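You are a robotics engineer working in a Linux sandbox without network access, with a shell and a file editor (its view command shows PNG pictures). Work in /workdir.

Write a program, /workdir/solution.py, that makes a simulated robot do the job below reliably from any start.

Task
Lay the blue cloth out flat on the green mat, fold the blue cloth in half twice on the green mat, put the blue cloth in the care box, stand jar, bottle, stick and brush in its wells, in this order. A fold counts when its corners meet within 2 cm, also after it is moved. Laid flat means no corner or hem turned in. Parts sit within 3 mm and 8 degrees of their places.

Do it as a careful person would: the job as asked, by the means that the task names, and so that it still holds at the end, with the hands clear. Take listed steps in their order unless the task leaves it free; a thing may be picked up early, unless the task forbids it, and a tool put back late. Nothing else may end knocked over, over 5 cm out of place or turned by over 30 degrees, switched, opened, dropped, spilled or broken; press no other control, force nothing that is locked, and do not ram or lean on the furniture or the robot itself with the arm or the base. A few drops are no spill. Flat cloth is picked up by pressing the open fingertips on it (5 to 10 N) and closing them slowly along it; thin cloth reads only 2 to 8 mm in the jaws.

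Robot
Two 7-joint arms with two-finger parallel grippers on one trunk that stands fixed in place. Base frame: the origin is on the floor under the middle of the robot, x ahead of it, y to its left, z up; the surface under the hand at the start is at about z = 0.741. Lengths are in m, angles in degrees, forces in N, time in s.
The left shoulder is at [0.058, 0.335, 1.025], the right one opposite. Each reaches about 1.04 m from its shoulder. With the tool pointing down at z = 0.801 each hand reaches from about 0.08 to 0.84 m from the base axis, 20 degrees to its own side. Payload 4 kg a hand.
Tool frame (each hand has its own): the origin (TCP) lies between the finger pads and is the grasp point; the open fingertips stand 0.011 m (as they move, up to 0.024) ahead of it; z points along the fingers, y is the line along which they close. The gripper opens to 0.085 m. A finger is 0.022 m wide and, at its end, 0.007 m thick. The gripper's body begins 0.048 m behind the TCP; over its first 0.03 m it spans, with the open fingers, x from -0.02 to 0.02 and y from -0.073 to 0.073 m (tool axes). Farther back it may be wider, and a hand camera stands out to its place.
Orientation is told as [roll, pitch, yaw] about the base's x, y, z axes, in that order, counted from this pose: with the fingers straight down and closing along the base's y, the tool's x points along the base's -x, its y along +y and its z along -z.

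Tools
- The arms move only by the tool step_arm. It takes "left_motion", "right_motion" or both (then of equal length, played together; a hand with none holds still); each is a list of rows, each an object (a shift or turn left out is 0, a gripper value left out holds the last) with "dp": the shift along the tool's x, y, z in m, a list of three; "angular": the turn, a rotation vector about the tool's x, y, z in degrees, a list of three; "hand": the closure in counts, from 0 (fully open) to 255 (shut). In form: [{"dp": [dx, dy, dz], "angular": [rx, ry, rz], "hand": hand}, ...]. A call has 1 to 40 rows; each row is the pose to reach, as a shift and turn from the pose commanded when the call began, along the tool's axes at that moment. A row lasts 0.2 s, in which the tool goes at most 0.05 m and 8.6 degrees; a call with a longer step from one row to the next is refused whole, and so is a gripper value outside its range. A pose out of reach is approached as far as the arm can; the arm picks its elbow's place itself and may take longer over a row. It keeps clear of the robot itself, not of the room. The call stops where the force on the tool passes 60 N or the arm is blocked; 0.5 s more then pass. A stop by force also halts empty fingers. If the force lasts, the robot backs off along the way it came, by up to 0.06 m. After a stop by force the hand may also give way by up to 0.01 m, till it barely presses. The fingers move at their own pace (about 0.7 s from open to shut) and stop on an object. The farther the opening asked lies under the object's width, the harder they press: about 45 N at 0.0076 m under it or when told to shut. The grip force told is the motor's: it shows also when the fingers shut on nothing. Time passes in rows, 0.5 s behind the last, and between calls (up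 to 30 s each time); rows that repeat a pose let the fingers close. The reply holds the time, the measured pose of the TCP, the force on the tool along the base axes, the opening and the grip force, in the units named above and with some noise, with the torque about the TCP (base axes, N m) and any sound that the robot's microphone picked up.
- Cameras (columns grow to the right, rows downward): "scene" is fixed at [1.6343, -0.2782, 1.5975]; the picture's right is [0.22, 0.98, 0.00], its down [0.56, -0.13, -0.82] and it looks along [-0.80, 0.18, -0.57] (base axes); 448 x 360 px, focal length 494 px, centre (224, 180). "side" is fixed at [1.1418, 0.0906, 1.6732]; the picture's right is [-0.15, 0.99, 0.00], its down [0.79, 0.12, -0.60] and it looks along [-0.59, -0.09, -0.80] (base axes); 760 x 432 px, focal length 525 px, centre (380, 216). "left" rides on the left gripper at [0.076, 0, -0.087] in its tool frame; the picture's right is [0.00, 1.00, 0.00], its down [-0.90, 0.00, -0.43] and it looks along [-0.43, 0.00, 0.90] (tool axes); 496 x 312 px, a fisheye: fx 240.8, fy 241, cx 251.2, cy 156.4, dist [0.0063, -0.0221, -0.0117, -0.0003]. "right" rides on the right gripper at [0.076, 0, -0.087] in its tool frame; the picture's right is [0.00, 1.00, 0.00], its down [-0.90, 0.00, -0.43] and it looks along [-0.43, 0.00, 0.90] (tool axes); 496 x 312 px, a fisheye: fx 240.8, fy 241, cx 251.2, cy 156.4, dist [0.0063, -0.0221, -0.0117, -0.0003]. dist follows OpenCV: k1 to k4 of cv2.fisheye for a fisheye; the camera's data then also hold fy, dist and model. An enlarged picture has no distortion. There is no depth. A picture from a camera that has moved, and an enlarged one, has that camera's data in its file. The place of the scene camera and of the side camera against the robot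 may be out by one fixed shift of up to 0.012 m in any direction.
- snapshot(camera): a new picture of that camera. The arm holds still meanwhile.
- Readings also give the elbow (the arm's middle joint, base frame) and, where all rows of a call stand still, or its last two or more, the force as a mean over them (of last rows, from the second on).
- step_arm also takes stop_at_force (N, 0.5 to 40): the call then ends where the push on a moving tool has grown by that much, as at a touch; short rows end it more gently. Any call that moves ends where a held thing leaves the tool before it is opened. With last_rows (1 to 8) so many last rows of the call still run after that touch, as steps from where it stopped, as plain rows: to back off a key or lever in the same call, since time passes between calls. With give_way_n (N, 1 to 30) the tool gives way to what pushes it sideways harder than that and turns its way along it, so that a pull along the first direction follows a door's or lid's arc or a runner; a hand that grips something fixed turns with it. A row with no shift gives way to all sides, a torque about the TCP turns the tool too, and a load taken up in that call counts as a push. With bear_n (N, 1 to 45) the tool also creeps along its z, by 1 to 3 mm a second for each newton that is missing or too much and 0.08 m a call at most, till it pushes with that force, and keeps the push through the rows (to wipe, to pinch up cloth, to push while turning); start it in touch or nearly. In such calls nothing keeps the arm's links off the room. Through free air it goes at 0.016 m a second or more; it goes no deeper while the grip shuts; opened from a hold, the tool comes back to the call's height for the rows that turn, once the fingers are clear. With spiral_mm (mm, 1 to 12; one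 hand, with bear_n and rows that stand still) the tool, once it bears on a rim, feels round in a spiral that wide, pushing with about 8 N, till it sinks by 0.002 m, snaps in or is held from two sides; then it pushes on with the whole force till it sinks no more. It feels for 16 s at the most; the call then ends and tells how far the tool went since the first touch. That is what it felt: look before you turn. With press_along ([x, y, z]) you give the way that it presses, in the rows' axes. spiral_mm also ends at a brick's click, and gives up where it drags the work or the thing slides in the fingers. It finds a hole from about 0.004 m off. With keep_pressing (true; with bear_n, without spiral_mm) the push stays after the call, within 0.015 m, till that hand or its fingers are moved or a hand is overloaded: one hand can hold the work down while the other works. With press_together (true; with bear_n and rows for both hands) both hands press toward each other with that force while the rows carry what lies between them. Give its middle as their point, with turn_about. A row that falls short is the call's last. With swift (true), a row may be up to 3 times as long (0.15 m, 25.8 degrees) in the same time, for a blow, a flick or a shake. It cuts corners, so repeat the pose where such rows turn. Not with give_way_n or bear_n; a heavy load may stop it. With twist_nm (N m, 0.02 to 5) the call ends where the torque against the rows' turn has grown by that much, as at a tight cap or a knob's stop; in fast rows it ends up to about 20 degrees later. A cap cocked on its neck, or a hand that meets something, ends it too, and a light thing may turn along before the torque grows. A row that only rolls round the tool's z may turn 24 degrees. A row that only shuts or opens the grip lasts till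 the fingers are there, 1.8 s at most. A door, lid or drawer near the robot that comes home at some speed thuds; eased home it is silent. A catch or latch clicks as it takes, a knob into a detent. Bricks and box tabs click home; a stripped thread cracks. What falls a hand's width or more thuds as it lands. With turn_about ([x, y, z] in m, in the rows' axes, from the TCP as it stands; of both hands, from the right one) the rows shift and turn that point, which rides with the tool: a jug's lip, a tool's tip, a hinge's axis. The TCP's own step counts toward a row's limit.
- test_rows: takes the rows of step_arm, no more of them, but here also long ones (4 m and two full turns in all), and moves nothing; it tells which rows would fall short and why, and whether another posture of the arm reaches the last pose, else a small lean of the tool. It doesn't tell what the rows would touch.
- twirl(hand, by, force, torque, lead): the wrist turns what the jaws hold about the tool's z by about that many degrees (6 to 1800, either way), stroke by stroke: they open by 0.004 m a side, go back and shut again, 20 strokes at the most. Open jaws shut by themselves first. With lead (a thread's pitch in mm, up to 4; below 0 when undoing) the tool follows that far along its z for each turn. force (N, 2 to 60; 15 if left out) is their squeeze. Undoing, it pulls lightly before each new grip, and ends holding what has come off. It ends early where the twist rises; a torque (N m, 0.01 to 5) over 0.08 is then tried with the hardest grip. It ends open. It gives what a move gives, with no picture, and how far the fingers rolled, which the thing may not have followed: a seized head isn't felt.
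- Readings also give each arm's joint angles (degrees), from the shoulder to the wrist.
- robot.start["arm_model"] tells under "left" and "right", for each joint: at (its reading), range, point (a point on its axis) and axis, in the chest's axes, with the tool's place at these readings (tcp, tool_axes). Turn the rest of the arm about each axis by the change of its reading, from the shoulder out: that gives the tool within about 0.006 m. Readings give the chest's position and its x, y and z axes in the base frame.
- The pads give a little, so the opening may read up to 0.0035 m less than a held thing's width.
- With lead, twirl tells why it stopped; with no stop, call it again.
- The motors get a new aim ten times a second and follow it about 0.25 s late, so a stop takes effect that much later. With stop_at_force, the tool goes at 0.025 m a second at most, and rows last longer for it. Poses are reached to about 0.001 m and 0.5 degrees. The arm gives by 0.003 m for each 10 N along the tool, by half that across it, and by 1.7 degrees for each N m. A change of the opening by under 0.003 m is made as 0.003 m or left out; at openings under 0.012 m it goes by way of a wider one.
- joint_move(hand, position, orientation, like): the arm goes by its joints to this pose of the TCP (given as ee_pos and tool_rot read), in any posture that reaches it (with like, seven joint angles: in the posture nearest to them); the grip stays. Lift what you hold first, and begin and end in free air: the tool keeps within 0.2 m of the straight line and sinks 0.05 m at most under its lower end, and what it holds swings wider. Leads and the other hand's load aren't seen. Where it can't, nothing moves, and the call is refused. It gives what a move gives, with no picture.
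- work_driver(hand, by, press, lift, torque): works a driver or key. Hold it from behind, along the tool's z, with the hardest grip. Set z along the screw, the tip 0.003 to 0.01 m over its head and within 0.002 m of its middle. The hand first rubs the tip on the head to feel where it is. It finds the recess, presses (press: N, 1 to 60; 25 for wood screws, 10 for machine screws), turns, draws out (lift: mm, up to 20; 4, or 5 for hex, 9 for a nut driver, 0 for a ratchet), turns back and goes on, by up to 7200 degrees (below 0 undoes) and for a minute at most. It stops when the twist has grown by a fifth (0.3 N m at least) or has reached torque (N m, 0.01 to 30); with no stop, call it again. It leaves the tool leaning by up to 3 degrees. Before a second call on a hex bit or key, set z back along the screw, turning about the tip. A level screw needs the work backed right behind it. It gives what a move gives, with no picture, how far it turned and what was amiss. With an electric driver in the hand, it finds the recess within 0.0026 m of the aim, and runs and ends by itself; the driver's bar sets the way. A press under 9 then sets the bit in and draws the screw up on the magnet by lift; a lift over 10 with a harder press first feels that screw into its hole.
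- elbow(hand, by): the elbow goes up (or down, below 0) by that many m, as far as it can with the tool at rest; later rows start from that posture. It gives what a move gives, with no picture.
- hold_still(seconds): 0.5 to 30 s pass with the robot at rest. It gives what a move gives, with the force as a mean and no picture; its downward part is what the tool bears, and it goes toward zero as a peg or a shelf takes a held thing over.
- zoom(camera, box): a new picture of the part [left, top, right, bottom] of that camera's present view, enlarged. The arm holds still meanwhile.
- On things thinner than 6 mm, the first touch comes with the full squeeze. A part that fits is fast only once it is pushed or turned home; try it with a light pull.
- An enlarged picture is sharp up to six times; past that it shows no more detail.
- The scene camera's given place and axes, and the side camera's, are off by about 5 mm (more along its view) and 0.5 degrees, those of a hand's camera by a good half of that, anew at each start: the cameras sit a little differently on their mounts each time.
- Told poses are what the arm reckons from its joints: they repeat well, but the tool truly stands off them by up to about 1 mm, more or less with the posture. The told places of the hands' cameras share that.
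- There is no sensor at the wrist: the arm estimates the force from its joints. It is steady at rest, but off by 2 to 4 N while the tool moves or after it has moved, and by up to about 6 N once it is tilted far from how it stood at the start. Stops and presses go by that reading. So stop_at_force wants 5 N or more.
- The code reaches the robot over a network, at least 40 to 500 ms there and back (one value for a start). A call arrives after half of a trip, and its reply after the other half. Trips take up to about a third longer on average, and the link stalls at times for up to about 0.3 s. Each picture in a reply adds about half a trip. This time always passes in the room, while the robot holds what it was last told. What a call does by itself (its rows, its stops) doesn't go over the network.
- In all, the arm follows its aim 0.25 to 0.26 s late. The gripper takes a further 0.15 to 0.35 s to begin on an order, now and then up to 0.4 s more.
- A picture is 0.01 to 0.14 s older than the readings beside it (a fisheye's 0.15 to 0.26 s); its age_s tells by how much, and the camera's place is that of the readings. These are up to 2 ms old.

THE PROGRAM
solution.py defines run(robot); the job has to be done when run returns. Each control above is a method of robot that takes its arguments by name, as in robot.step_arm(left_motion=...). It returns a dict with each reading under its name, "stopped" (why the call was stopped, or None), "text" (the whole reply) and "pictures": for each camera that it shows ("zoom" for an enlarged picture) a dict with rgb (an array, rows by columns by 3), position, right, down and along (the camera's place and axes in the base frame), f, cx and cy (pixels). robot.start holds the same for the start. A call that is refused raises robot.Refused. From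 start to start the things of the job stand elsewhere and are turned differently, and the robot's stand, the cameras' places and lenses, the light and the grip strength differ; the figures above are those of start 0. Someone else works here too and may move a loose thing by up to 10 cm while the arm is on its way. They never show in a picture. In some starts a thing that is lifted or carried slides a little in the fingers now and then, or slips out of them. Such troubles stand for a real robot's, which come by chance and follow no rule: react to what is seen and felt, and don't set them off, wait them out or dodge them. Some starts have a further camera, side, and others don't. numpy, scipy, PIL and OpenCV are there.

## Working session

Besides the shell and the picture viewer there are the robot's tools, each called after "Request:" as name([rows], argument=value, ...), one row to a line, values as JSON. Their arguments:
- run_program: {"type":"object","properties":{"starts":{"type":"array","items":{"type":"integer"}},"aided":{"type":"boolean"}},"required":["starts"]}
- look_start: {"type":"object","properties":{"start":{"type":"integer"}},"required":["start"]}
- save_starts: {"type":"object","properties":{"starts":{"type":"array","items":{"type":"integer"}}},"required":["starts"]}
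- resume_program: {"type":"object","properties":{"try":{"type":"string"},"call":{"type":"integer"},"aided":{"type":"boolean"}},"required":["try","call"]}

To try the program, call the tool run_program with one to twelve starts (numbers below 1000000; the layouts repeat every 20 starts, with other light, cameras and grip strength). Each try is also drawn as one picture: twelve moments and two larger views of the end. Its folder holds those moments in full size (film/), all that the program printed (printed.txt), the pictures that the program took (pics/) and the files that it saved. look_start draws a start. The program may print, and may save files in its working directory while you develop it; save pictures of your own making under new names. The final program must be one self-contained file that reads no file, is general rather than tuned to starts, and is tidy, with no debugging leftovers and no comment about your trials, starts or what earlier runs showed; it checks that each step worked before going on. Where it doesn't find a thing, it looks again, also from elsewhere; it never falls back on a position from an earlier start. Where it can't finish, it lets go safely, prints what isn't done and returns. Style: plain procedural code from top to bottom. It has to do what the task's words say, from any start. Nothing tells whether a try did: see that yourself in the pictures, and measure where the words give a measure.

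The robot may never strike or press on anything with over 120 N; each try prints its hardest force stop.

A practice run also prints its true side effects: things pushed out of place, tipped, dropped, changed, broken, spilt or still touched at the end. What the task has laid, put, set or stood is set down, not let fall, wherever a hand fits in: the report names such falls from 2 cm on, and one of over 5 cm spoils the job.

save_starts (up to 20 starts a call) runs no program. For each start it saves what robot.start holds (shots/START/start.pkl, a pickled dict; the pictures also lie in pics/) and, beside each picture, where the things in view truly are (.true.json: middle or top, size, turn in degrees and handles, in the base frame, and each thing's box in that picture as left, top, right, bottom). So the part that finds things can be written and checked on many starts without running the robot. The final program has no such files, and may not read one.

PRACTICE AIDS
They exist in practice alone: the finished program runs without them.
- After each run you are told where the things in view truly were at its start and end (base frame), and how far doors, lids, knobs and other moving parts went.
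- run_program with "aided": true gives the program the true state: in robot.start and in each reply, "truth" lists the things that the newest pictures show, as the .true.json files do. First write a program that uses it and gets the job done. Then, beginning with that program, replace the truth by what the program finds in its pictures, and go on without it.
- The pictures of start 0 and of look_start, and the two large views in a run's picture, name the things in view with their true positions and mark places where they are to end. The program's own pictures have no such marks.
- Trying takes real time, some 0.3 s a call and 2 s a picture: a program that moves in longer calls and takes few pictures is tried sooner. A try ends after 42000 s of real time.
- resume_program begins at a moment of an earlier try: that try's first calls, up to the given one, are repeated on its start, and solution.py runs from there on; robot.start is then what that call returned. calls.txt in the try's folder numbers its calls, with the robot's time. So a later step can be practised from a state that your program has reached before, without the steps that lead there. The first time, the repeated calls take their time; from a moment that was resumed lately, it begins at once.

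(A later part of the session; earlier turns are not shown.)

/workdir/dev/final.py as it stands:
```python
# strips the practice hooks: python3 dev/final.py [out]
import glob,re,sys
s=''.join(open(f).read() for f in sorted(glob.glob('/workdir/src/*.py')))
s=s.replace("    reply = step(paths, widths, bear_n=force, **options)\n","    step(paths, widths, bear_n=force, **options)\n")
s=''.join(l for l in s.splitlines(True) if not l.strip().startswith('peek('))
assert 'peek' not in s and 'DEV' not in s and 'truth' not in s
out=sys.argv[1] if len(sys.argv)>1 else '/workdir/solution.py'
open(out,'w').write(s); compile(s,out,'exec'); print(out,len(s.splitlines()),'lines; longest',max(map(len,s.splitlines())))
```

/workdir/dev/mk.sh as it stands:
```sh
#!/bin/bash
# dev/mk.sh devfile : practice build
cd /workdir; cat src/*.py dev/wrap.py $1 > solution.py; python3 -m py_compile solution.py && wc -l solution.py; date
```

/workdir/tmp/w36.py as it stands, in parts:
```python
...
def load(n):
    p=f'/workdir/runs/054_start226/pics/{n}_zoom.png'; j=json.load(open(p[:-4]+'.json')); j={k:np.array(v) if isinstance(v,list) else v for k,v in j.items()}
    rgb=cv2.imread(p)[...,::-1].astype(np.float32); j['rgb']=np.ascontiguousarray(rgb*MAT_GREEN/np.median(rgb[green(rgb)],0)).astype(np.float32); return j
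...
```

View /workdir/tmp/t.png

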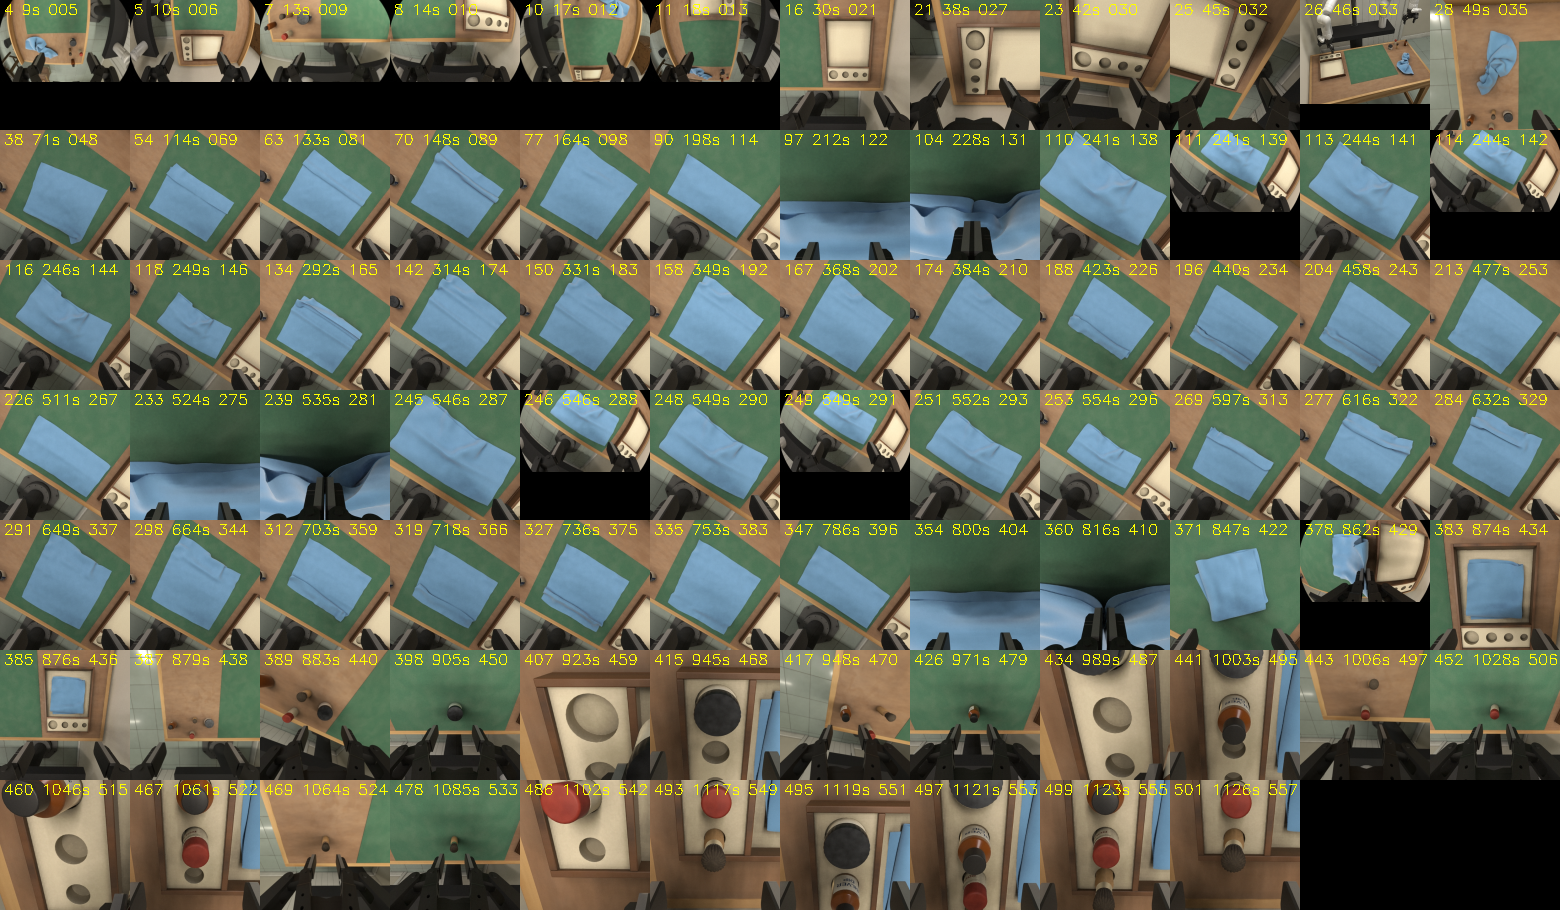

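```bash
cd /workdir && cat > tmp/w55.py <<'E'
# 'under' pictures of final-build tries, rejected ones first
import sys,glob,os,json,cv2,numpy as np
rej,acc=[],[]
for r in sys.argv[1:]:
  for d in sorted(glob.glob(f'/workdir/runs/{int(r):03d}_start*')):
    calls=[l.split() for l in open(d+'/calls.txt')]; calls=[(int(c[0]),float(c[1])) for c in calls if c[3] in('zoom','snapshot')]
    pics=[p for p in sorted(glob.glob(d+'/pics/*.png'),key=lambda p:int(os.path.basename(p).split('_')[0])) if not os.path.basename(p).startswith('000')]
    if len(pics)!=len(calls): continue
    Z=[json.load(open(p[:-4]+'.json'))['position'][2] for p in pics]
    k=max(i for i,p in enumerate(pics) if p.endswith('_right.png'))
    for i in range(12,k):
        if Z[i]<0.92 and Z[i-1]<0.93 and Z[i+1]>0.95 and pics[i].endswith('zoom.png'):
            im=cv2.resize(cv2.imread(pics[i]),(260,260),interpolation=cv2.INTER_AREA); dt=calls[i+1][1]-calls[i][1]
            cv2.putText(im,f'{d[-3:]} {calls[i][0]} dt{dt:.0f}',(3,14),0,0.5,(0,255,255),1); (rej if dt<20 else acc).append(im)
print(len(rej),len(acc))
T=rej+[np.zeros((260,260,3),np.uint8)]*(-len(rej)%6)+acc[-12:]; T+=[T[0]*0]*(-len(T)%6)
cv2.imwrite('/workdir/tmp/t.png',np.vstack([np.hstack(T[i:i+6]) for i in range(0,len(T),6)]))
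E
python3 tmp/w55.py 53 54 58 59 62; grep -h "under\|gripped" runs/058_start*/notes.txt | cut -c1-100
```

```text
20 61
204.0 gripped 0.0028 [[-144, 0], [-132, -8], [140, 6], [137, 2]]
206.7 under [-19.6999, -0.0688] -0.013 0.0
355.7 gripped 0.0032 [[-143, 4], [-139, -4], [142, -2], [139, 0]]
357.3 under [-19.7998, 0.1366] -0.014 0.0012
527.5 gripped 0.0028 [[-142, 2], [-143, -3], [143, 0], [142, 0]]
529.1 under [-19.701, 0.0023] True 0.002
676.1 gripped 0.0032 [[-140, 2], [-136, -3], [137, 0], [140, 0]]
677.7 under [-19.8992, 0.1737] True 0.0032
186.8 gripped 0.0027 [[-141, 2], [-141, -10], [143, 6], [139, 2]]
188.5 under [-20.101, -0.3382] True 0.0023
200.4 gripped 0.0039 [[-145, 1], [-133, -10], [139, 5], [138, 3]]
202.0 under [-19.8992, 0.2062] -0.021 0.0039
228.2 gripped 0.0048 [[-145, 2], [-136, -4], [138, -2], [143, 4]]
229.8 under [-19.7005, -0.1352] True 0.0048
190.2 gripped 0.0046 [[-145, 1], [-133, -9], [139, 5], [138, 3]]
191.8 under [-19.4986, -0.306] -0.02 0.0042
215.0 gripped 0.0035 [[-144, 2], [-136, -8], [139, 4], [141, 0]]
216.7 under [-19.8038, -0.0625] True 0.0032
255.7 gripped 0.004 [[-142, 1], [-136, -7], [138, 4], [140, 1]]
257.3 under [-13.6957, -0.5234] True 0.004
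199.6 gripped 0.004 [[-141, 2], [-134, -5], [139, -1], [137, 3]]
201.2 under [-19.5995, 0.1704] True 0.0036
290.3 gripped 0.0038 [[-142, -2], [-133, -6], [136, 4], [138, 4]]
291.9 under [-19.7, 0.1043] True 0.0038
245.6 gripped 0.0041 [[-142, 0], [-139, -7], [141, 5], [139, 3]]
247.6 under [-19.8, -0.102] True 0.0041
196.8 gripped 0.0016 [[-142, -2], [-132, -8], [138, 6], [138, 4]]
198.3 under [-19.9, -0.102] True 0.0016
660.5 gripped 0.0028 [[-141, 0], [-132, -8], [135, 4], [137, 2]]
662.0 under [-19.7995, 0.1744] -0.022 0.0028
205.5 gripped 0.0046 [[-144, 2], [-138, -11], [142, 5], [140, 4]]
207.3 under [-19.7002, -0.0012] True 0.0035
```

View /workdir/tmp/t.png

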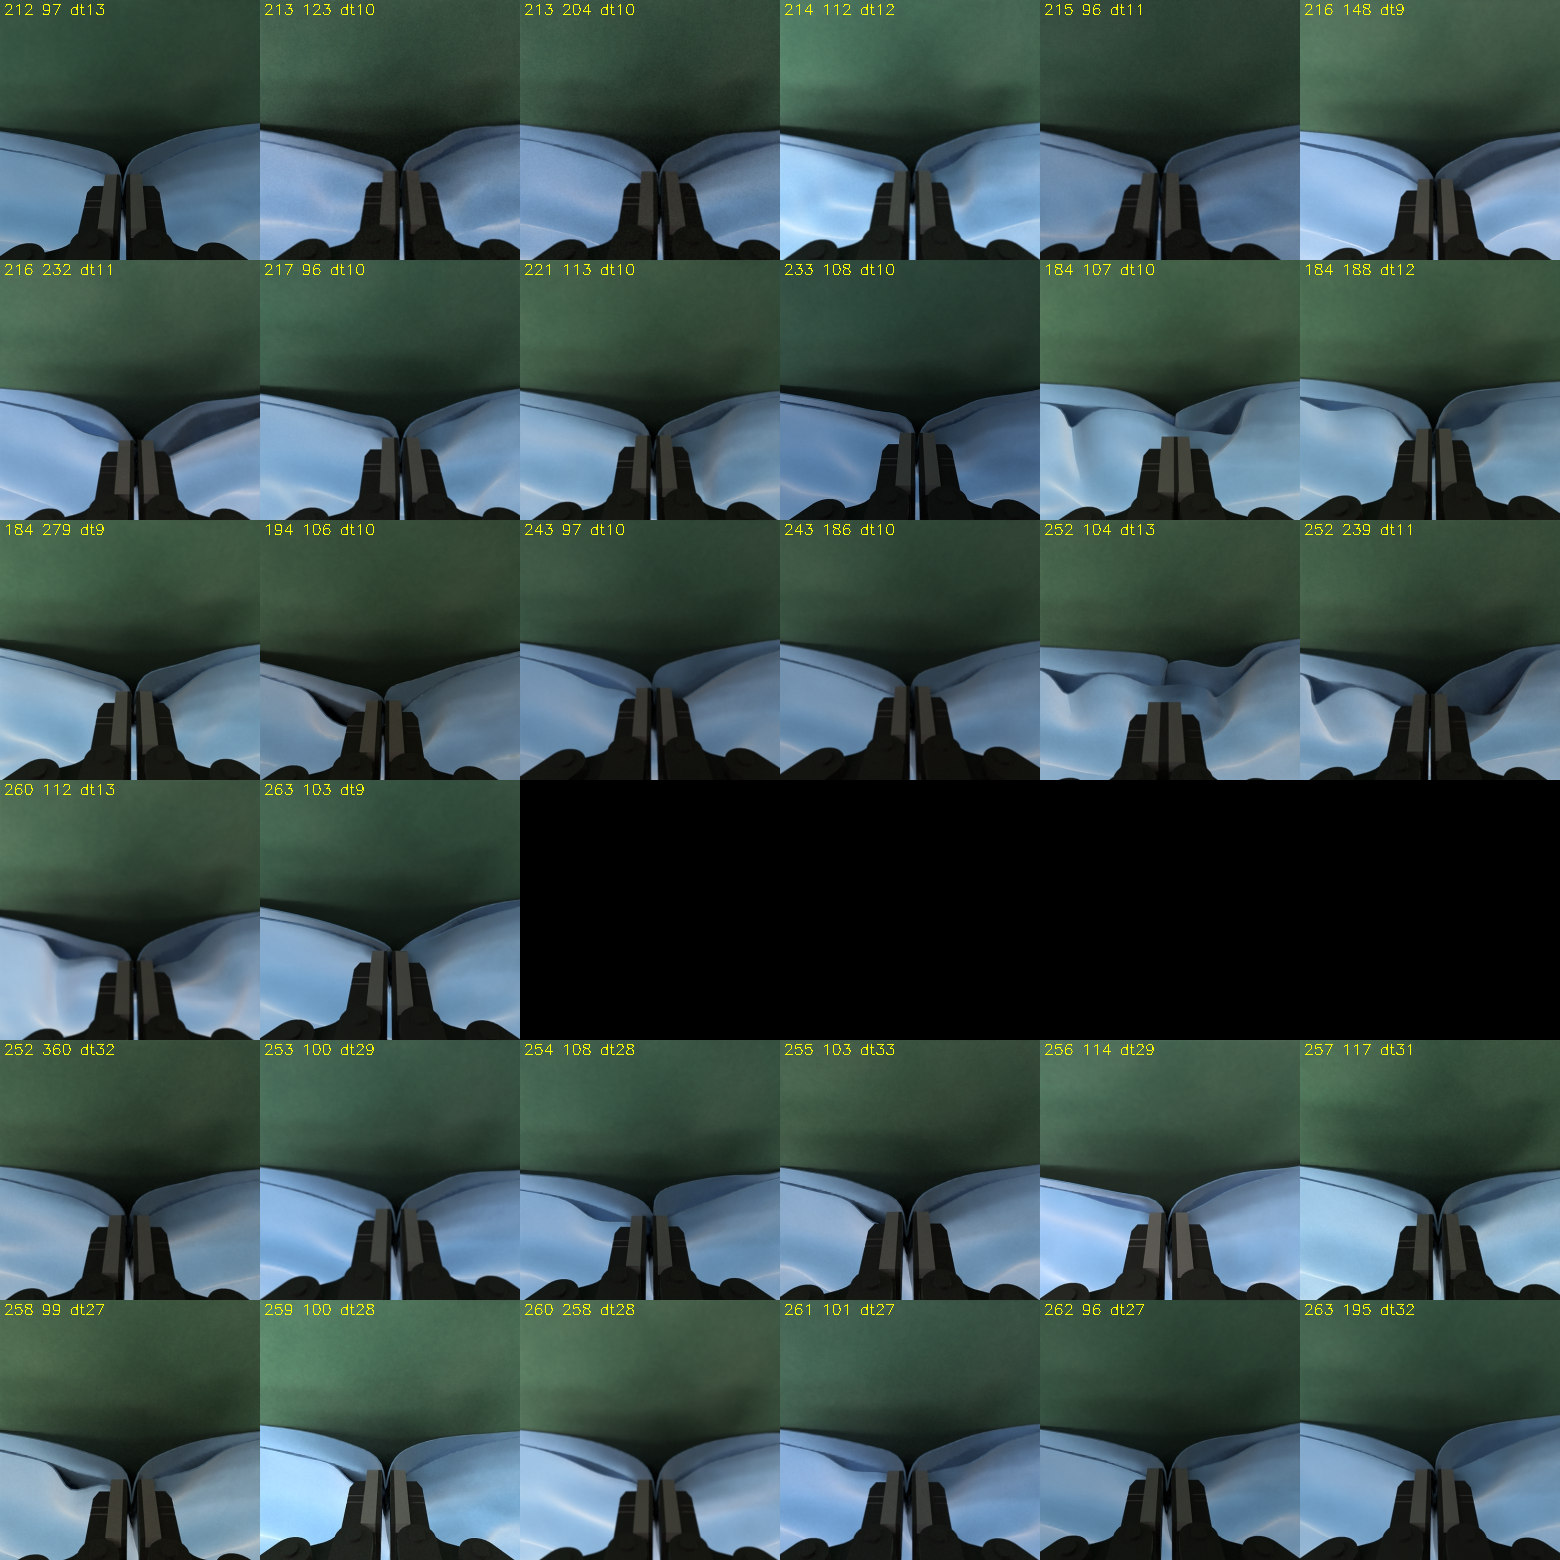

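```bash
cd /workdir && bash dev/mk.sh dev/u18.py
```

```text
2116 solution.py
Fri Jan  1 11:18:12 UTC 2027
```

Request:
run_program(starts=[10,19,1,14,30,39], aided=true)

```text
start 10: the program ran to its end; ended at 253 s after 120 calls; force stops 0; side effects: none; picture: runs/063_start10/film.png
truly, at the start (base frame, m): blue cloth middle [0.833, 0.165, 0.76], its own corners [[0.727, 0.224, 0.741], [0.81, 0.17, 0.741], [0.972, 0.124, 0.741], [0.776, 0.123, 0.741]], 28% lying open; green mat top [0.71, -0.1, 0.741], turned -90.0 degrees; care box top [0.715, -0.445, 0.746], turned -90.0 degrees; polish jar middle [0.667, 0.325, 0.763], turned 136.0 degrees; dip bottle middle [0.539, 0.364, 0.777], turned -157.0 degrees; rouge stick middle [0.6, 0.279, 0.769], turned -126.0 degrees; dusting brush middle [0.598, 0.155, 0.777], turned 33.0 degrees; walnut care box middle [0.68, -0.445, 0.755], turned -90.0 degrees
truly, at the end (base frame, m): blue cloth middle [0.833, 0.165, 0.76], its own corners [[0.727, 0.224, 0.741], [0.81, 0.17, 0.741], [0.972, 0.124, 0.741], [0.776, 0.123, 0.741]], 28% lying open; green mat top [0.71, -0.1, 0.741], turned -90.0 degrees; care box top [0.715, -0.446, 0.746], turned -90.0 degrees; polish jar middle [0.576, -0.374, 0.773], turned 117.0 degrees; dip bottle middle [0.539, 0.364, 0.777], turned -157.0 degrees; rouge stick middle [0.6, 0.279, 0.769], turned -126.0 degrees; dusting brush middle [0.598, 0.155, 0.777], turned 33.0 degrees; walnut care box middle [0.68, -0.446, 0.755], turned -90.0 degrees
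done ['jar']

start 19: the program ran to its end; ended at 274 s after 131 calls; force stops 0; side effects: none; picture: runs/063_start19/film.png
truly, at the start (base frame, m): blue cloth middle [0.799, 0.238, 0.756], its own corners [[0.698, 0.295, 0.741], [0.78, 0.246, 0.741], [0.955, 0.207, 0.741], [0.766, 0.155, 0.743]], 25% lying open; green mat top [0.66, 0.0, 0.741], turned -90.0 degrees; care box top [0.665, -0.345, 0.746], turned -90.0 degrees; polish jar middle [0.554, 0.43, 0.763], turned -158.0 degrees; dip bottle middle [0.68, 0.409, 0.777], turned 107.0 degrees; rouge stick middle [0.649, 0.263, 0.769], turned 64.0 degrees; dusting brush middle [0.485, 0.46, 0.777], turned -1.0 degrees
truly, at the end (base frame, m): blue cloth middle [0.799, 0.238, 0.756], its own corners [[0.698, 0.295, 0.741], [0.78, 0.246, 0.741], [0.955, 0.207, 0.741], [0.766, 0.155, 0.743]], 25% lying open; green mat top [0.66, 0.0, 0.741], turned -90.0 degrees; care box top [0.665, -0.345, 0.746], turned -90.0 degrees; polish jar middle [0.526, -0.274, 0.773], turned -158.0 degrees; dip bottle middle [0.68, 0.409, 0.777], turned 107.0 degrees; rouge stick middle [0.649, 0.263, 0.769], turned 64.0 degrees; dusting brush middle [0.526, -0.427, 0.787], turned -176.0 degrees; walnut care box middle [0.63, -0.345, 0.755], turned -90.0 degrees
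done ['jar', 'brush']

start 1: the program ran to its end; ended at 285 s after 142 calls; force stops 0; side effects: none; picture: runs/063_start1/film.png
truly, at the start (base frame, m): blue cloth middle [0.753, 0.34, 0.758], its own corners [[0.637, 0.357, 0.741], [0.737, 0.341, 0.741], [0.877, 0.406, 0.741], [0.726, 0.272, 0.741]], 26% lying open; green mat top [0.61, 0.05, 0.741], turned -90.0 degrees; care box top [0.615, -0.295, 0.746], turned -90.0 degrees; polish jar middle [0.519, 0.359, 0.763], turned 53.0 degrees; dip bottle middle [0.66, 0.492, 0.777], turned -113.0 degrees; rouge stick middle [0.456, 0.497, 0.769], turned 116.0 degrees; dusting brush middle [0.512, 0.42, 0.777], turned 12.0 degrees; walnut care box middle [0.58, -0.295, 0.755], turned -90.0 degrees
truly, at the end (base frame, m): blue cloth middle [0.751, 0.336, 0.756], its own corners [[0.639, 0.326, 0.741], [0.737, 0.341, 0.741], [0.877, 0.406, 0.741], [0.726, 0.271, 0.741]], 27% lying open; green mat top [0.61, 0.05, 0.741], turned -90.0 degrees; care box top [0.615, -0.293, 0.746], turned -90.0 degrees; polish jar middle [0.477, -0.223, 0.773], turned 53.0 degrees; dip bottle middle [0.477, -0.281, 0.787], turned -80.0 degrees; rouge stick middle [0.456, 0.497, 0.769], turned 116.0 degrees; dusting brush middle [0.512, 0.42, 0.777], turned 12.0 degrees; walnut care box middle [0.58, -0.293, 0.755], turned -90.0 degrees
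  ! 193.9 set_down/bring stopped in row 30 (right hand): the held thing left the tool; the comm 
done ['jar', 'bottle']

start 14: the program ran to its end; ended at 286 s after 150 calls; force stops 0; side effects: none; picture: runs/063_start14/film.png
truly, at the start (base frame, m): blue cloth middle [0.784, 0.129, 0.759], its own corners [[0.684, 0.187, 0.741], [0.757, 0.134, 0.741], [0.944, 0.111, 0.741], [0.74, 0.118, 0.755]], 24% lying open; green mat top [0.66, -0.1, 0.741], turned -90.0 degrees; care box top [0.665, -0.445, 0.746], turned -90.0 degrees; polish jar middle [0.49, 0.242, 0.763], turned -56.0 degrees; dip bottle middle [0.589, 0.166, 0.777], turned 71.0 degrees; rouge stick middle [0.728, 0.282, 0.769], turned 176.0 degrees; dusting brush middle [0.498, 0.157, 0.777], turned 17.0 degrees; walnut care box middle [0.63, -0.445, 0.755], turned -90.0 degrees
truly, at the end (base frame, m): blue cloth middle [0.784, 0.129, 0.759], its own corners [[0.684, 0.184, 0.741], [0.757, 0.134, 0.741], [0.944, 0.111, 0.741], [0.74, 0.118, 0.755]], 25% lying open; green mat top [0.66, -0.1, 0.741], turned -90.0 degrees; care box top [0.665, -0.445, 0.746], turned -90.0 degrees; polish jar middle [0.526, -0.373, 0.773], turned -58.0 degrees; dip bottle middle [0.527, -0.432, 0.787], turned -8.0 degrees; rouge stick middle [0.728, 0.282, 0.769], turned 176.0 degrees; dusting brush middle [0.498, 0.157, 0.777], turned 17.0 degrees; walnut care box middle [0.63, -0.445, 0.755], turned -90.0 degrees
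  ! 182.7 set_down/bring stopped in row 5 (right hand): the held thing left the tool; the comma 
done ['jar', 'bottle']

start 30: the program ran to its end; ended at 275 s after 124 calls; force stops 0; side effects: none; picture: runs/063_start30/film.png
truly, at the start (base frame, m): blue cloth middle [0.833, 0.165, 0.76], its own corners [[0.727, 0.224, 0.741], [0.81, 0.17, 0.741], [0.972, 0.124, 0.741], [0.776, 0.123, 0.741]], 28% lying open; green mat top [0.71, -0.1, 0.741], turned -90.0 degrees; care box top [0.715, -0.445, 0.746], turned -90.0 degrees; polish jar middle [0.667, 0.325, 0.763], turned 136.0 degrees; dip bottle middle [0.539, 0.364, 0.777], turned -157.0 degrees; rouge stick middle [0.6, 0.279, 0.769], turned -126.0 degrees; dusting brush middle [0.598, 0.155, 0.777], turned 33.0 degrees
truly, at the end (base frame, m): blue cloth middle [0.833, 0.165, 0.76], its own corners [[0.727, 0.224, 0.741], [0.81, 0.17, 0.741], [0.972, 0.124, 0.741], [0.776, 0.123, 0.741]], 28% lying open; green mat top [0.71, -0.1, 0.741], turned -90.0 degrees; care box top [0.715, -0.445, 0.746], turned -90.0 degrees; polish jar middle [0.577, -0.373, 0.773], turned 137.0 degrees; dip bottle middle [0.539, 0.364, 0.777], turned -157.0 degrees; rouge stick middle [0.6, 0.279, 0.769], turned -126.0 degrees; dusting brush middle [0.598, 0.155, 0.777], turned 33.0 degrees; walnut care box middle [0.68, -0.445, 0.755], turned -90.0 degrees
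done ['jar']

start 39: the program ran to its end; ended at 256 s after 134 calls; force stops 0; side effects: none; picture: runs/063_start39/film.png
truly, at the start (base frame, m): blue cloth middle [0.799, 0.238, 0.756], its own corners [[0.698, 0.295, 0.741], [0.78, 0.246, 0.741], [0.955, 0.207, 0.741], [0.766, 0.155, 0.743]], 25% lying open; green mat top [0.66, 0.0, 0.741], turned -90.0 degrees; care box top [0.665, -0.345, 0.746], turned -90.0 degrees; polish jar middle [0.554, 0.43, 0.763], turned -158.0 degrees; dip bottle middle [0.68, 0.409, 0.777], turned 107.0 degrees; rouge stick middle [0.649, 0.263, 0.769], turned 64.0 degrees; dusting brush middle [0.485, 0.46, 0.777], turned -1.0 degrees; walnut care box middle [0.63, -0.345, 0.755], turned -90.0 degrees
truly, at the end (base frame, m): blue cloth middle [0.799, 0.238, 0.756], its own corners [[0.698, 0.295, 0.741], [0.78, 0.246, 0.741], [0.955, 0.207, 0.741], [0.766, 0.155, 0.743]], 25% lying open; green mat top [0.66, 0.0, 0.741], turned -90.0 degrees; care box top [0.665, -0.345, 0.746], turned -90.0 degrees; polish jar middle [0.527, -0.273, 0.773], turned -159.0 degrees; dip bottle middle [0.68, 0.409, 0.777], turned 107.0 degrees; rouge stick middle [0.649, 0.263, 0.769], turned 64.0 degrees; dusting brush middle [0.526, -0.427, 0.787], turned -176.0 degrees; walnut care box middle [0.63, -0.345, 0.755], turned -90.0 degrees
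done ['jar', 'brush']
```

```bash
cd /workdir && for s in 1 14; do echo == $s; awk '$1>150' runs/063_start$s/notes.txt | cut -c1-170 | head -24; done; grep -h "left the tool" runs/063_start1/steps.txt runs/063_start14/steps.txt | cut -c1-400
```

```text
== 1
150.5 take right bottle 0.0293 0.0009 ([5, -6], 0.736, 90)
173.0 LAID bottle [-0.0034, 1.0] 180.1923 ([-8, 17], 0.74, 90)
174.5 fits ('bottle', 0.56, 180, ([-2, 0], 0.74, 90)) ('brush', 0.41, 80, ([-2, 648], 0.74, 0))
174.5 lying grip bottle 0.074 0.0092 [0.5909, -0.2146, 0.7375, 90.0, 0.0, 0.0]
180.1 fits ('bottle', 0.47, 180, ([1, 2], 0.74, 90))
187.1 take right bottle 0.0741 0.0007 ([0, 9], 0.74, 90)
203.2 fits ('bottle', 0.59, 40, ([0, -2], 0.736, 90))
203.2 lying grip bottle 0.03 0.1678 [0.5157, 0.0135, 0.7428, 40.0, 0.0, 0.0]
206.2 fits ('bottle', 0.61, 40, ([0, 0], 0.736, 90))
212.7 take right bottle 0.0293 0.0007 ([8, 7], 0.736, 90)
225.3 fits ('bottle', 0.62, 310, ([0, 1], 0.736, 90))
229.6 fits ('bottle', 0.6, 310, ([-2, 1], 0.736, 90))
239.8 take right bottle 0.0296 0.0003 ([11, -15], 0.736, 90)
251.3 fits ('bottle', 0.62, None, ([5, 0], 0.742, 0)) ('brush', 0.33, None, ([-2, 382], 0.74, 0))
258.3 take right bottle 0.0296 0.001 ([1, -1], 0.741, 1)
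269.2 well 0.02 [-0.0004, 0.0011]
273.1 aim bottle [0.0003, -0.0006] ([0, 0], 0.793, 0) [1.7, -0.1]
278.1 down [0.0005, 0.0002, 0.0016] [0.4, -1.4, 1.2]
282.2 in well bottle 0.9581492 [0.0009, -0.0015] ([0, 1], 0.75, 0)
== 14
165.7 LAID bottle [0.0019, -1.0] 60.1107 ([-9, -17], 0.74, 90)
169.6 fits ('bottle', 0.48, 230, ([-4, 0], 0.74, 90)) ('brush', 0.41, 280, ([-67, 648], 0.74, 0))
169.6 lying grip bottle 0.03 0.0162 [0.688, -0.497, 0.7443, 50.0, 0.0, 0.0]
174.8 fits ('bottle', 0.48, 240, ([-3, -2], 0.74, 90)) ('brush', 0.36, 270, ([-68, 584], 0.74, 0))
181.1 take right bottle 0.0296 0.0013 ([-10, -11], 0.741, 90)
192.7 fits
196.1 fits
198.8 fits
204.5 fits ('bottle', 0.35, 240, ([3, 0], 0.741, 90))
204.5 lying grip bottle 0.03 0.0528 [0.6689, -0.4642, 0.7443, 60.0, 0.0, 0.0]
209.8 fits ('bottle', 0.37, 230, ([-3, 1], 0.741, 90)) ('brush', 0.38, 80, ([-67, 535], 0.74, 0))
216.1 take right bottle 0.0291 0.0016 ([-6, -11], 0.74, 90)
231.4 fits ('bottle', 0.65, 110, ([1, -1], 0.736, 90))
235.9 fits ('bottle', 0.6, 110, ([0, -2], 0.736, 90))
242.9 take right bottle 0.0296 0.0003 ([-7, 18], 0.736, 90)
254.0 fits ('bottle', 0.66, None, ([3, 1], 0.742, 0)) ('brush', 0.36, None, ([-75, 290], 0.74, 0))
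260.8 take right bottle 0.0296 0.0012 ([1, 0], 0.742, 0)
270.6 well 0.02 [0.0004, -0.0005]
274.3 aim bottle [0.0003, 0.0002] ([1, 0], 0.792, 1) [1.3, 1.0]
279.0 down [0.0005, 0.0001, 0.0008] [-1.1, 2.3, 6.2]
283.5 in well bottle 0.95995414 [0.0003, -0.0009] ([1, 0], 0.75, 0)
```

```bash
cd /workdir && python3 dev/final.py && grep -c "peek\|truth" solution.py; cp solution.py tmp/solution_v064.py; rm -rf tmp/src_v064; cp -r src tmp/src_v064
```

```text
/workdir/solution.py 1965 lines; longest 120
0
```

Request:
run_program(starts=[264,265,266,267,268,269,270,274,275,279,280,281])

```text
start 264: the program ran to its end; ended at 674 s after 318 calls; force stops 0; side effects: none; picture: runs/064_start264/film.png
truly, at the start (base frame, m): blue cloth middle [0.75, 0.194, 0.758], its own corners [[0.631, 0.23, 0.741], [0.715, 0.162, 0.741], [0.896, 0.226, 0.741], [0.72, 0.146, 0.741]], 27% lying open; green mat top [0.61, -0.1, 0.741], turned -90.0 degrees; care box top [0.615, -0.445, 0.746], turned -90.0 degrees; polish jar middle [0.516, 0.341, 0.763], turned 37.0 degrees; dip bottle middle [0.445, 0.187, 0.777], turned -8.0 degrees; rouge stick middle [0.426, 0.27, 0.769], turned -151.0 degrees; dusting brush middle [0.559, 0.205, 0.777], turned 16.0 degrees; walnut care box middle [0.58, -0.445, 0.755], turned -90.0 degrees
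truly, at the end (base frame, m): blue cloth middle [0.617, -0.443, 0.749], its own corners [[0.697, -0.368, 0.749], [0.688, -0.369, 0.751], [0.694, -0.377, 0.747], [0.693, -0.37, 0.747]], 26% lying open; green mat top [0.61, -0.1, 0.741], turned -90.0 degrees; care box top [0.616, -0.445, 0.746], turned -90.0 degrees; polish jar middle [0.476, -0.372, 0.773], turned 37.0 degrees; dip bottle middle [0.476, -0.432, 0.787], turned -9.0 degrees; rouge stick middle [0.476, -0.482, 0.779], turned -152.0 degrees; dusting brush middle [0.476, -0.527, 0.787], turned 16.0 degrees; walnut care box middle [0.58, -0.445, 0.755], turned -90.0 degrees

start 265: the program ran to its end; ended at 439 s after 235 calls; force stops 0; side effects: none; picture: runs/064_start265/film.png
truly, at the start (base frame, m): blue cloth middle [0.675, 0.167, 0.761], its own corners [[0.562, 0.206, 0.741], [0.654, 0.179, 0.74], [0.805, 0.167, 0.741], [0.639, 0.085, 0.742]], 28% lying open; green mat top [0.51, -0.1, 0.741], turned -90.0 degrees; care box top [0.515, -0.445, 0.746], turned -90.0 degrees; polish jar middle [0.404, 0.166, 0.763], turned -88.0 degrees; dip bottle middle [0.346, 0.23, 0.777], turned 8.0 degrees; rouge stick middle [0.535, 0.307, 0.769], turned 68.0 degrees; dusting brush middle [0.335, 0.286, 0.777], turned -109.0 degrees
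truly, at the end (base frame, m): blue cloth middle [0.516, -0.44, 0.749], its own corners [[0.594, -0.364, 0.752], [0.581, -0.368, 0.75], [0.589, -0.373, 0.747], [0.59, -0.368, 0.748]], 27% lying open; green mat top [0.51, -0.1, 0.741], turned -90.0 degrees; care box top [0.515, -0.445, 0.746], turned -90.0 degrees; polish jar middle [0.376, -0.373, 0.773], turned -88.0 degrees; dip bottle middle [0.377, -0.431, 0.787], turned 8.0 degrees; rouge stick middle [0.376, -0.481, 0.779], turned 68.0 degrees; dusting brush middle [0.376, -0.526, 0.787], turned -110.0 degrees; walnut care box middle [0.48, -0.445, 0.755], turned -90.0 degrees

start 266: the program ran to its end; ended at 546 s after 242 calls; force stops 0; side effects: none; picture: runs/064_start266/film.png
truly, at the start (base frame, m): blue cloth middle [0.674, 0.183, 0.755], its own corners [[0.549, 0.17, 0.743], [0.65, 0.178, 0.741], [0.818, 0.254, 0.741], [0.642, 0.12, 0.741]], 27% lying open; green mat top [0.56, -0.1, 0.741], turned -90.0 degrees; care box top [0.565, -0.445, 0.746], turned -90.0 degrees; polish jar middle [0.378, 0.197, 0.763], turned -167.0 degrees; dip bottle middle [0.388, 0.259, 0.777], turned -66.0 degrees; rouge stick middle [0.548, 0.151, 0.769], turned 75.0 degrees; dusting brush middle [0.593, 0.341, 0.777], turned 109.0 degrees; walnut care box middle [0.53, -0.445, 0.755], turned -90.0 degrees
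truly, at the end (base frame, m): blue cloth middle [0.566, -0.441, 0.749], its own corners [[0.646, -0.366, 0.751], [0.631, -0.369, 0.75], [0.639, -0.374, 0.747], [0.64, -0.37, 0.748]], 27% lying open; green mat top [0.56, -0.1, 0.741], turned -90.0 degrees; care box top [0.565, -0.445, 0.746], turned -90.0 degrees; polish jar middle [0.427, -0.373, 0.773], turned -169.0 degrees; dip bottle middle [0.426, -0.433, 0.787], turned -65.0 degrees; rouge stick middle [0.427, -0.482, 0.779], turned 79.0 degrees; dusting brush middle [0.427, -0.528, 0.787], turned 108.0 degrees; walnut care box middle [0.53, -0.445, 0.755], turned -90.0 degrees

start 267: the program ran to its end; ended at 496 s after 266 calls; force stops 0; side effects: none; picture: runs/064_start267/film.png
truly, at the start (base frame, m): blue cloth middle [0.707, 0.236, 0.76], its own corners [[0.594, 0.257, 0.741], [0.676, 0.227, 0.74], [0.841, 0.278, 0.741], [0.679, 0.177, 0.741]], 24% lying open; green mat top [0.61, -0.05, 0.741], turned -90.0 degrees; care box top [0.615, -0.395, 0.746], turned -90.0 degrees; polish jar middle [0.455, 0.283, 0.763], turned -108.0 degrees; dip bottle middle [0.606, 0.359, 0.777], turned -47.0 degrees; rouge stick middle [0.669, 0.375, 0.769], turned -21.0 degrees; dusting brush middle [0.575, 0.298, 0.777], turned 87.0 degrees; walnut care box middle [0.58, -0.395, 0.755], turned -90.0 degrees
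truly, at the end (base frame, m): blue cloth middle [0.615, -0.391, 0.749], its own corners [[0.693, -0.314, 0.748], [0.678, -0.316, 0.75], [0.687, -0.322, 0.747], [0.69, -0.317, 0.747]], 27% lying open; green mat top [0.61, -0.05, 0.741], turned -90.0 degrees; care box top [0.615, -0.395, 0.746], turned -90.0 degrees; polish jar middle [0.476, -0.322, 0.773], turned -108.0 degrees; dip bottle middle [0.477, -0.383, 0.787], turned -48.0 degrees; rouge stick middle [0.477, -0.432, 0.779], turned -22.0 degrees; dusting brush middle [0.476, -0.476, 0.787], turned 86.0 degrees; walnut care box middle [0.58, -0.395, 0.755], turned -90.0 degrees

start 268: the program ran to its end; ended at 620 s after 293 calls; force stops 0; side effects: none; picture: runs/064_start268/film.png
truly, at the start (base frame, m): blue cloth middle [0.659, 0.123, 0.759], its own corners [[0.548, 0.148, 0.741], [0.644, 0.109, 0.741], [0.791, 0.177, 0.741], [0.623, 0.043, 0.742]], 29% lying open; green mat top [0.51, -0.15, 0.741], turned -90.0 degrees; care box top [0.515, -0.495, 0.746], turned -90.0 degrees; polish jar middle [0.332, 0.242, 0.763], turned 135.0 degrees; dip bottle middle [0.407, 0.249, 0.777], turned -65.0 degrees; rouge stick middle [0.376, 0.109, 0.769], turned 44.0 degrees; dusting brush middle [0.351, 0.154, 0.777], turned -10.0 degrees
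truly, at the end (base frame, m): blue cloth middle [0.516, -0.492, 0.749], its own corners [[0.594, -0.416, 0.75], [0.584, -0.416, 0.75], [0.589, -0.423, 0.747], [0.588, -0.419, 0.747]], 27% lying open; green mat top [0.51, -0.15, 0.741], turned -90.0 degrees; care box top [0.515, -0.495, 0.746], turned -90.0 degrees; polish jar middle [0.376, -0.423, 0.773], turned 135.0 degrees; dip bottle middle [0.375, -0.483, 0.787], turned -64.0 degrees; rouge stick middle [0.376, -0.533, 0.779], turned 45.0 degrees; dusting brush middle [0.376, -0.578, 0.787], turned -10.0 degrees; walnut care box middle [0.48, -0.495, 0.755], turned -90.0 degrees

start 269: the program ran to its end; ended at 495 s after 263 calls; force stops 0; side effects: none; picture: runs/064_start269/film.png
truly, at the start (base frame, m): blue cloth middle [0.734, 0.141, 0.758], its own corners [[0.625, 0.186, 0.741], [0.713, 0.167, 0.74], [0.871, 0.123, 0.741], [0.707, 0.061, 0.743]], 24% lying open; green mat top [0.61, -0.15, 0.741], turned -90.0 degrees; care box top [0.615, -0.495, 0.746], turned -90.0 degrees; polish jar middle [0.52, 0.123, 0.763], turned -129.0 degrees; dip bottle middle [0.481, 0.258, 0.777], turned 50.0 degrees; rouge stick middle [0.434, 0.146, 0.769], turned 85.0 degrees; dusting brush middle [0.629, 0.244, 0.777], turned 178.0 degrees
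truly, at the end (base frame, m): blue cloth middle [0.62, -0.495, 0.749], its own corners [[0.704, -0.423, 0.751], [0.69, -0.427, 0.75], [0.699, -0.434, 0.747], [0.697, -0.426, 0.747]], 27% lying open; green mat top [0.61, -0.15, 0.741], turned -90.0 degrees; care box top [0.615, -0.495, 0.746], turned -90.0 degrees; polish jar middle [0.476, -0.422, 0.773], turned -130.0 degrees; dip bottle middle [0.476, -0.483, 0.787], turned 50.0 degrees; rouge stick middle [0.475, -0.533, 0.779], turned 84.0 degrees; dusting brush middle [0.476, -0.578, 0.787], turned 178.0 degrees; walnut care box middle [0.58, -0.495, 0.755], turned -90.0 degrees

start 270: the program ran to its end; ended at 679 s after 283 calls; force stops 0; side effects: none; picture: runs/064_start270/film.png
truly, at the start (base frame, m): blue cloth middle [0.833, 0.165, 0.76], its own corners [[0.727, 0.224, 0.741], [0.81, 0.17, 0.741], [0.972, 0.124, 0.741], [0.776, 0.123, 0.741]], 28% lying open; green mat top [0.71, -0.1, 0.741], turned -90.0 degrees; care box top [0.715, -0.445, 0.746], turned -90.0 degrees; polish jar middle [0.667, 0.325, 0.763], turned 136.0 degrees; dip bottle middle [0.539, 0.364, 0.777], turned -157.0 degrees; rouge stick middle [0.6, 0.279, 0.769], turned -126.0 degrees; dusting brush middle [0.598, 0.155, 0.777], turned 33.0 degrees; walnut care box middle [0.68, -0.445, 0.755], turned -90.0 degrees
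truly, at the end (base frame, m): blue cloth middle [0.715, -0.445, 0.749], its own corners [[0.793, -0.377, 0.748], [0.784, -0.378, 0.749], [0.791, -0.384, 0.747], [0.792, -0.375, 0.747]], 26% lying open; green mat top [0.71, -0.1, 0.741], turned -90.0 degrees; care box top [0.715, -0.445, 0.746], turned -90.0 degrees; polish jar middle [0.577, -0.373, 0.773], turned 136.0 degrees; dip bottle middle [0.576, -0.431, 0.787], turned -152.0 degrees; rouge stick middle [0.577, -0.483, 0.779], turned -132.0 degrees; dusting brush middle [0.576, -0.526, 0.787], turned 32.0 degrees; walnut care box middle [0.68, -0.445, 0.755], turned -90.0 degrees

start 274: the program ran to its end; ended at 496 s after 243 calls; force stops 0; side effects: none; picture: runs/064_start274/film.png
truly, at the start (base frame, m): blue cloth middle [0.784, 0.129, 0.759], its own corners [[0.684, 0.187, 0.741], [0.757, 0.134, 0.741], [0.944, 0.111, 0.741], [0.74, 0.118, 0.755]], 24% lying open; green mat top [0.66, -0.1, 0.741], turned -90.0 degrees; care box top [0.665, -0.445, 0.746], turned -90.0 degrees; polish jar middle [0.49, 0.242, 0.763], turned -56.0 degrees; dip bottle middle [0.589, 0.166, 0.777], turned 71.0 degrees; rouge stick middle [0.728, 0.283, 0.769], turned 176.0 degrees; dusting brush middle [0.498, 0.157, 0.777], turned 17.0 degrees; walnut care box middle [0.63, -0.445, 0.755], turned -90.0 degrees
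truly, at the end (base frame, m): blue cloth middle [0.666, -0.44, 0.749], its own corners [[0.746, -0.364, 0.749], [0.732, -0.366, 0.75], [0.741, -0.37, 0.747], [0.74, -0.368, 0.748]], 27% lying open; green mat top [0.66, -0.1, 0.741], turned -90.0 degrees; care box top [0.666, -0.444, 0.746], turned -90.0 degrees; polish jar middle [0.526, -0.371, 0.773], turned -56.0 degrees; dip bottle middle [0.527, -0.43, 0.787], turned 71.0 degrees; rouge stick middle [0.527, -0.481, 0.779], turned 175.0 degrees; dusting brush middle [0.526, -0.525, 0.787], turned 17.0 degrees; walnut care box middle [0.63, -0.444, 0.755], turned -90.0 degrees

start 275: the program ran to its end; ended at 518 s after 247 calls; force stops 0; side effects: none; picture: runs/064_start275/film.png
truly, at the start (base frame, m): blue cloth middle [0.668, 0.289, 0.757], its own corners [[0.546, 0.298, 0.741], [0.644, 0.286, 0.741], [0.815, 0.35, 0.741], [0.64, 0.223, 0.741]], 27% lying open; green mat top [0.51, 0.0, 0.741], turned -90.0 degrees; care box top [0.515, -0.345, 0.746], turned -90.0 degrees; polish jar middle [0.366, 0.423, 0.763], turned 30.0 degrees; dip bottle middle [0.473, 0.307, 0.777], turned -124.0 degrees; rouge stick middle [0.307, 0.346, 0.769], turned -153.0 degrees; dusting brush middle [0.32, 0.244, 0.777], turned -41.0 degrees; walnut care box middle [0.48, -0.345, 0.755], turned -90.0 degrees
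truly, at the end (base frame, m): blue cloth middle [0.517, -0.342, 0.749], its own corners [[0.596, -0.266, 0.749], [0.585, -0.27, 0.751], [0.594, -0.274, 0.747], [0.591, -0.268, 0.747]], 27% lying open; green mat top [0.51, 0.0, 0.741], turned -90.0 degrees; care box top [0.516, -0.345, 0.746], turned -90.0 degrees; polish jar middle [0.377, -0.273, 0.773], turned 29.0 degrees; dip bottle middle [0.376, -0.331, 0.787], turned -123.0 degrees; rouge stick middle [0.377, -0.382, 0.779], turned -153.0 degrees; dusting brush middle [0.32, 0.244, 0.777], turned -41.0 degrees; walnut care box middle [0.48, -0.345, 0.755], turned -90.0 degrees
Stopped: the brush could not be stood in its well. Not in the box: brush.

start 279: the program ran to its end; ended at 451 s after 244 calls; force stops 0; side effects: none; picture: runs/064_start279/film.png
truly, at the start (base frame, m): blue cloth middle [0.799, 0.238, 0.756], its own corners [[0.698, 0.295, 0.741], [0.78, 0.246, 0.741], [0.955, 0.207, 0.741], [0.766, 0.155, 0.743]], 25% lying open; green mat top [0.66, 0.0, 0.741], turned -90.0 degrees; care box top [0.665, -0.345, 0.746], turned -90.0 degrees; polish jar middle [0.554, 0.43, 0.763], turned -158.0 degrees; dip bottle middle [0.68, 0.409, 0.777], turned 107.0 degrees; rouge stick middle [0.649, 0.263, 0.769], turned 64.0 degrees; dusting brush middle [0.485, 0.46, 0.777], turned -1.0 degrees
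truly, at the end (base frame, m): blue cloth middle [0.665, -0.342, 0.749], its own corners [[0.744, -0.267, 0.752], [0.732, -0.273, 0.75], [0.74, -0.277, 0.747], [0.742, -0.271, 0.748]], 26% lying open; green mat top [0.66, 0.0, 0.741], turned -90.0 degrees; care box top [0.665, -0.345, 0.746], turned -90.0 degrees; polish jar middle [0.526, -0.274, 0.773], turned -158.0 degrees; dip bottle middle [0.526, -0.333, 0.787], turned 106.0 degrees; rouge stick middle [0.526, -0.382, 0.779], turned 64.0 degrees; dusting brush middle [0.526, -0.427, 0.787], turned -1.0 degrees; walnut care box middle [0.63, -0.345, 0.755], turned -90.0 degrees

start 280: the program ran to its end; ended at 811 s after 406 calls; force stops 0; side effects: none; picture: runs/064_start280/film.png
truly, at the start (base frame, m): blue cloth middle [0.78, 0.292, 0.759], its own corners [[0.661, 0.288, 0.741], [0.763, 0.268, 0.741], [0.91, 0.366, 0.741], [0.758, 0.218, 0.741]], 27% lying open; green mat top [0.61, 0.0, 0.741], turned -90.0 degrees; care box top [0.615, -0.345, 0.746], turned -90.0 degrees; polish jar middle [0.505, 0.228, 0.764], turned 25.0 degrees; dip bottle middle [0.521, 0.35, 0.777], turned 100.0 degrees; rouge stick middle [0.405, 0.465, 0.769], turned -119.0 degrees; dusting brush middle [0.518, 0.285, 0.777], turned -69.0 degrees; walnut care box middle [0.58, -0.345, 0.755], turned -90.0 degrees
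truly, at the end (base frame, m): blue cloth middle [0.614, -0.341, 0.75], its own corners [[0.696, -0.268, 0.752], [0.682, -0.268, 0.752], [0.686, -0.27, 0.747], [0.683, -0.266, 0.747]], 27% lying open; green mat top [0.61, 0.0, 0.741], turned -90.0 degrees; care box top [0.615, -0.345, 0.746], turned -90.0 degrees; polish jar middle [0.476, -0.274, 0.773], turned 24.0 degrees; dip bottle middle [0.476, -0.332, 0.787], turned 99.0 degrees; rouge stick middle [0.476, -0.381, 0.779], turned -102.0 degrees; dusting brush middle [0.475, -0.427, 0.787], turned -69.0 degrees; walnut care box middle [0.58, -0.345, 0.755], turned -90.0 degrees

start 281: the program ran to its end; ended at 468 s after 251 calls; force stops 0; side effects: none; picture: runs/064_start281/film.png
truly, at the start (base frame, m): blue cloth middle [0.753, 0.34, 0.758], its own corners [[0.637, 0.357, 0.741], [0.737, 0.342, 0.741], [0.877, 0.406, 0.741], [0.726, 0.272, 0.741]], 26% lying open; green mat top [0.61, 0.05, 0.741], turned -90.0 degrees; care box top [0.615, -0.295, 0.746], turned -90.0 degrees; polish jar middle [0.519, 0.359, 0.763], turned 53.0 degrees; dip bottle middle [0.66, 0.492, 0.777], turned -113.0 degrees; rouge stick middle [0.456, 0.497, 0.769], turned 116.0 degrees; dusting brush middle [0.512, 0.42, 0.777], turned 12.0 degrees; walnut care box middle [0.58, -0.295, 0.755], turned -90.0 degrees
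truly, at the end (base frame, m): blue cloth middle [0.616, -0.291, 0.749], its own corners [[0.694, -0.215, 0.75], [0.687, -0.221, 0.751], [0.693, -0.222, 0.747], [0.688, -0.215, 0.747]], 27% lying open; green mat top [0.61, 0.05, 0.741], turned -90.0 degrees; care box top [0.616, -0.295, 0.746], turned -90.0 degrees; polish jar middle [0.477, -0.223, 0.773], turned 52.0 degrees; dip bottle middle [0.477, -0.281, 0.787], turned -116.0 degrees; rouge stick middle [0.477, -0.331, 0.779], turned 117.0 degrees; dusting brush middle [0.477, -0.377, 0.787], turned 21.0 degrees; walnut care box middle [0.58, -0.295, 0.755], turned -90.0 degrees
```

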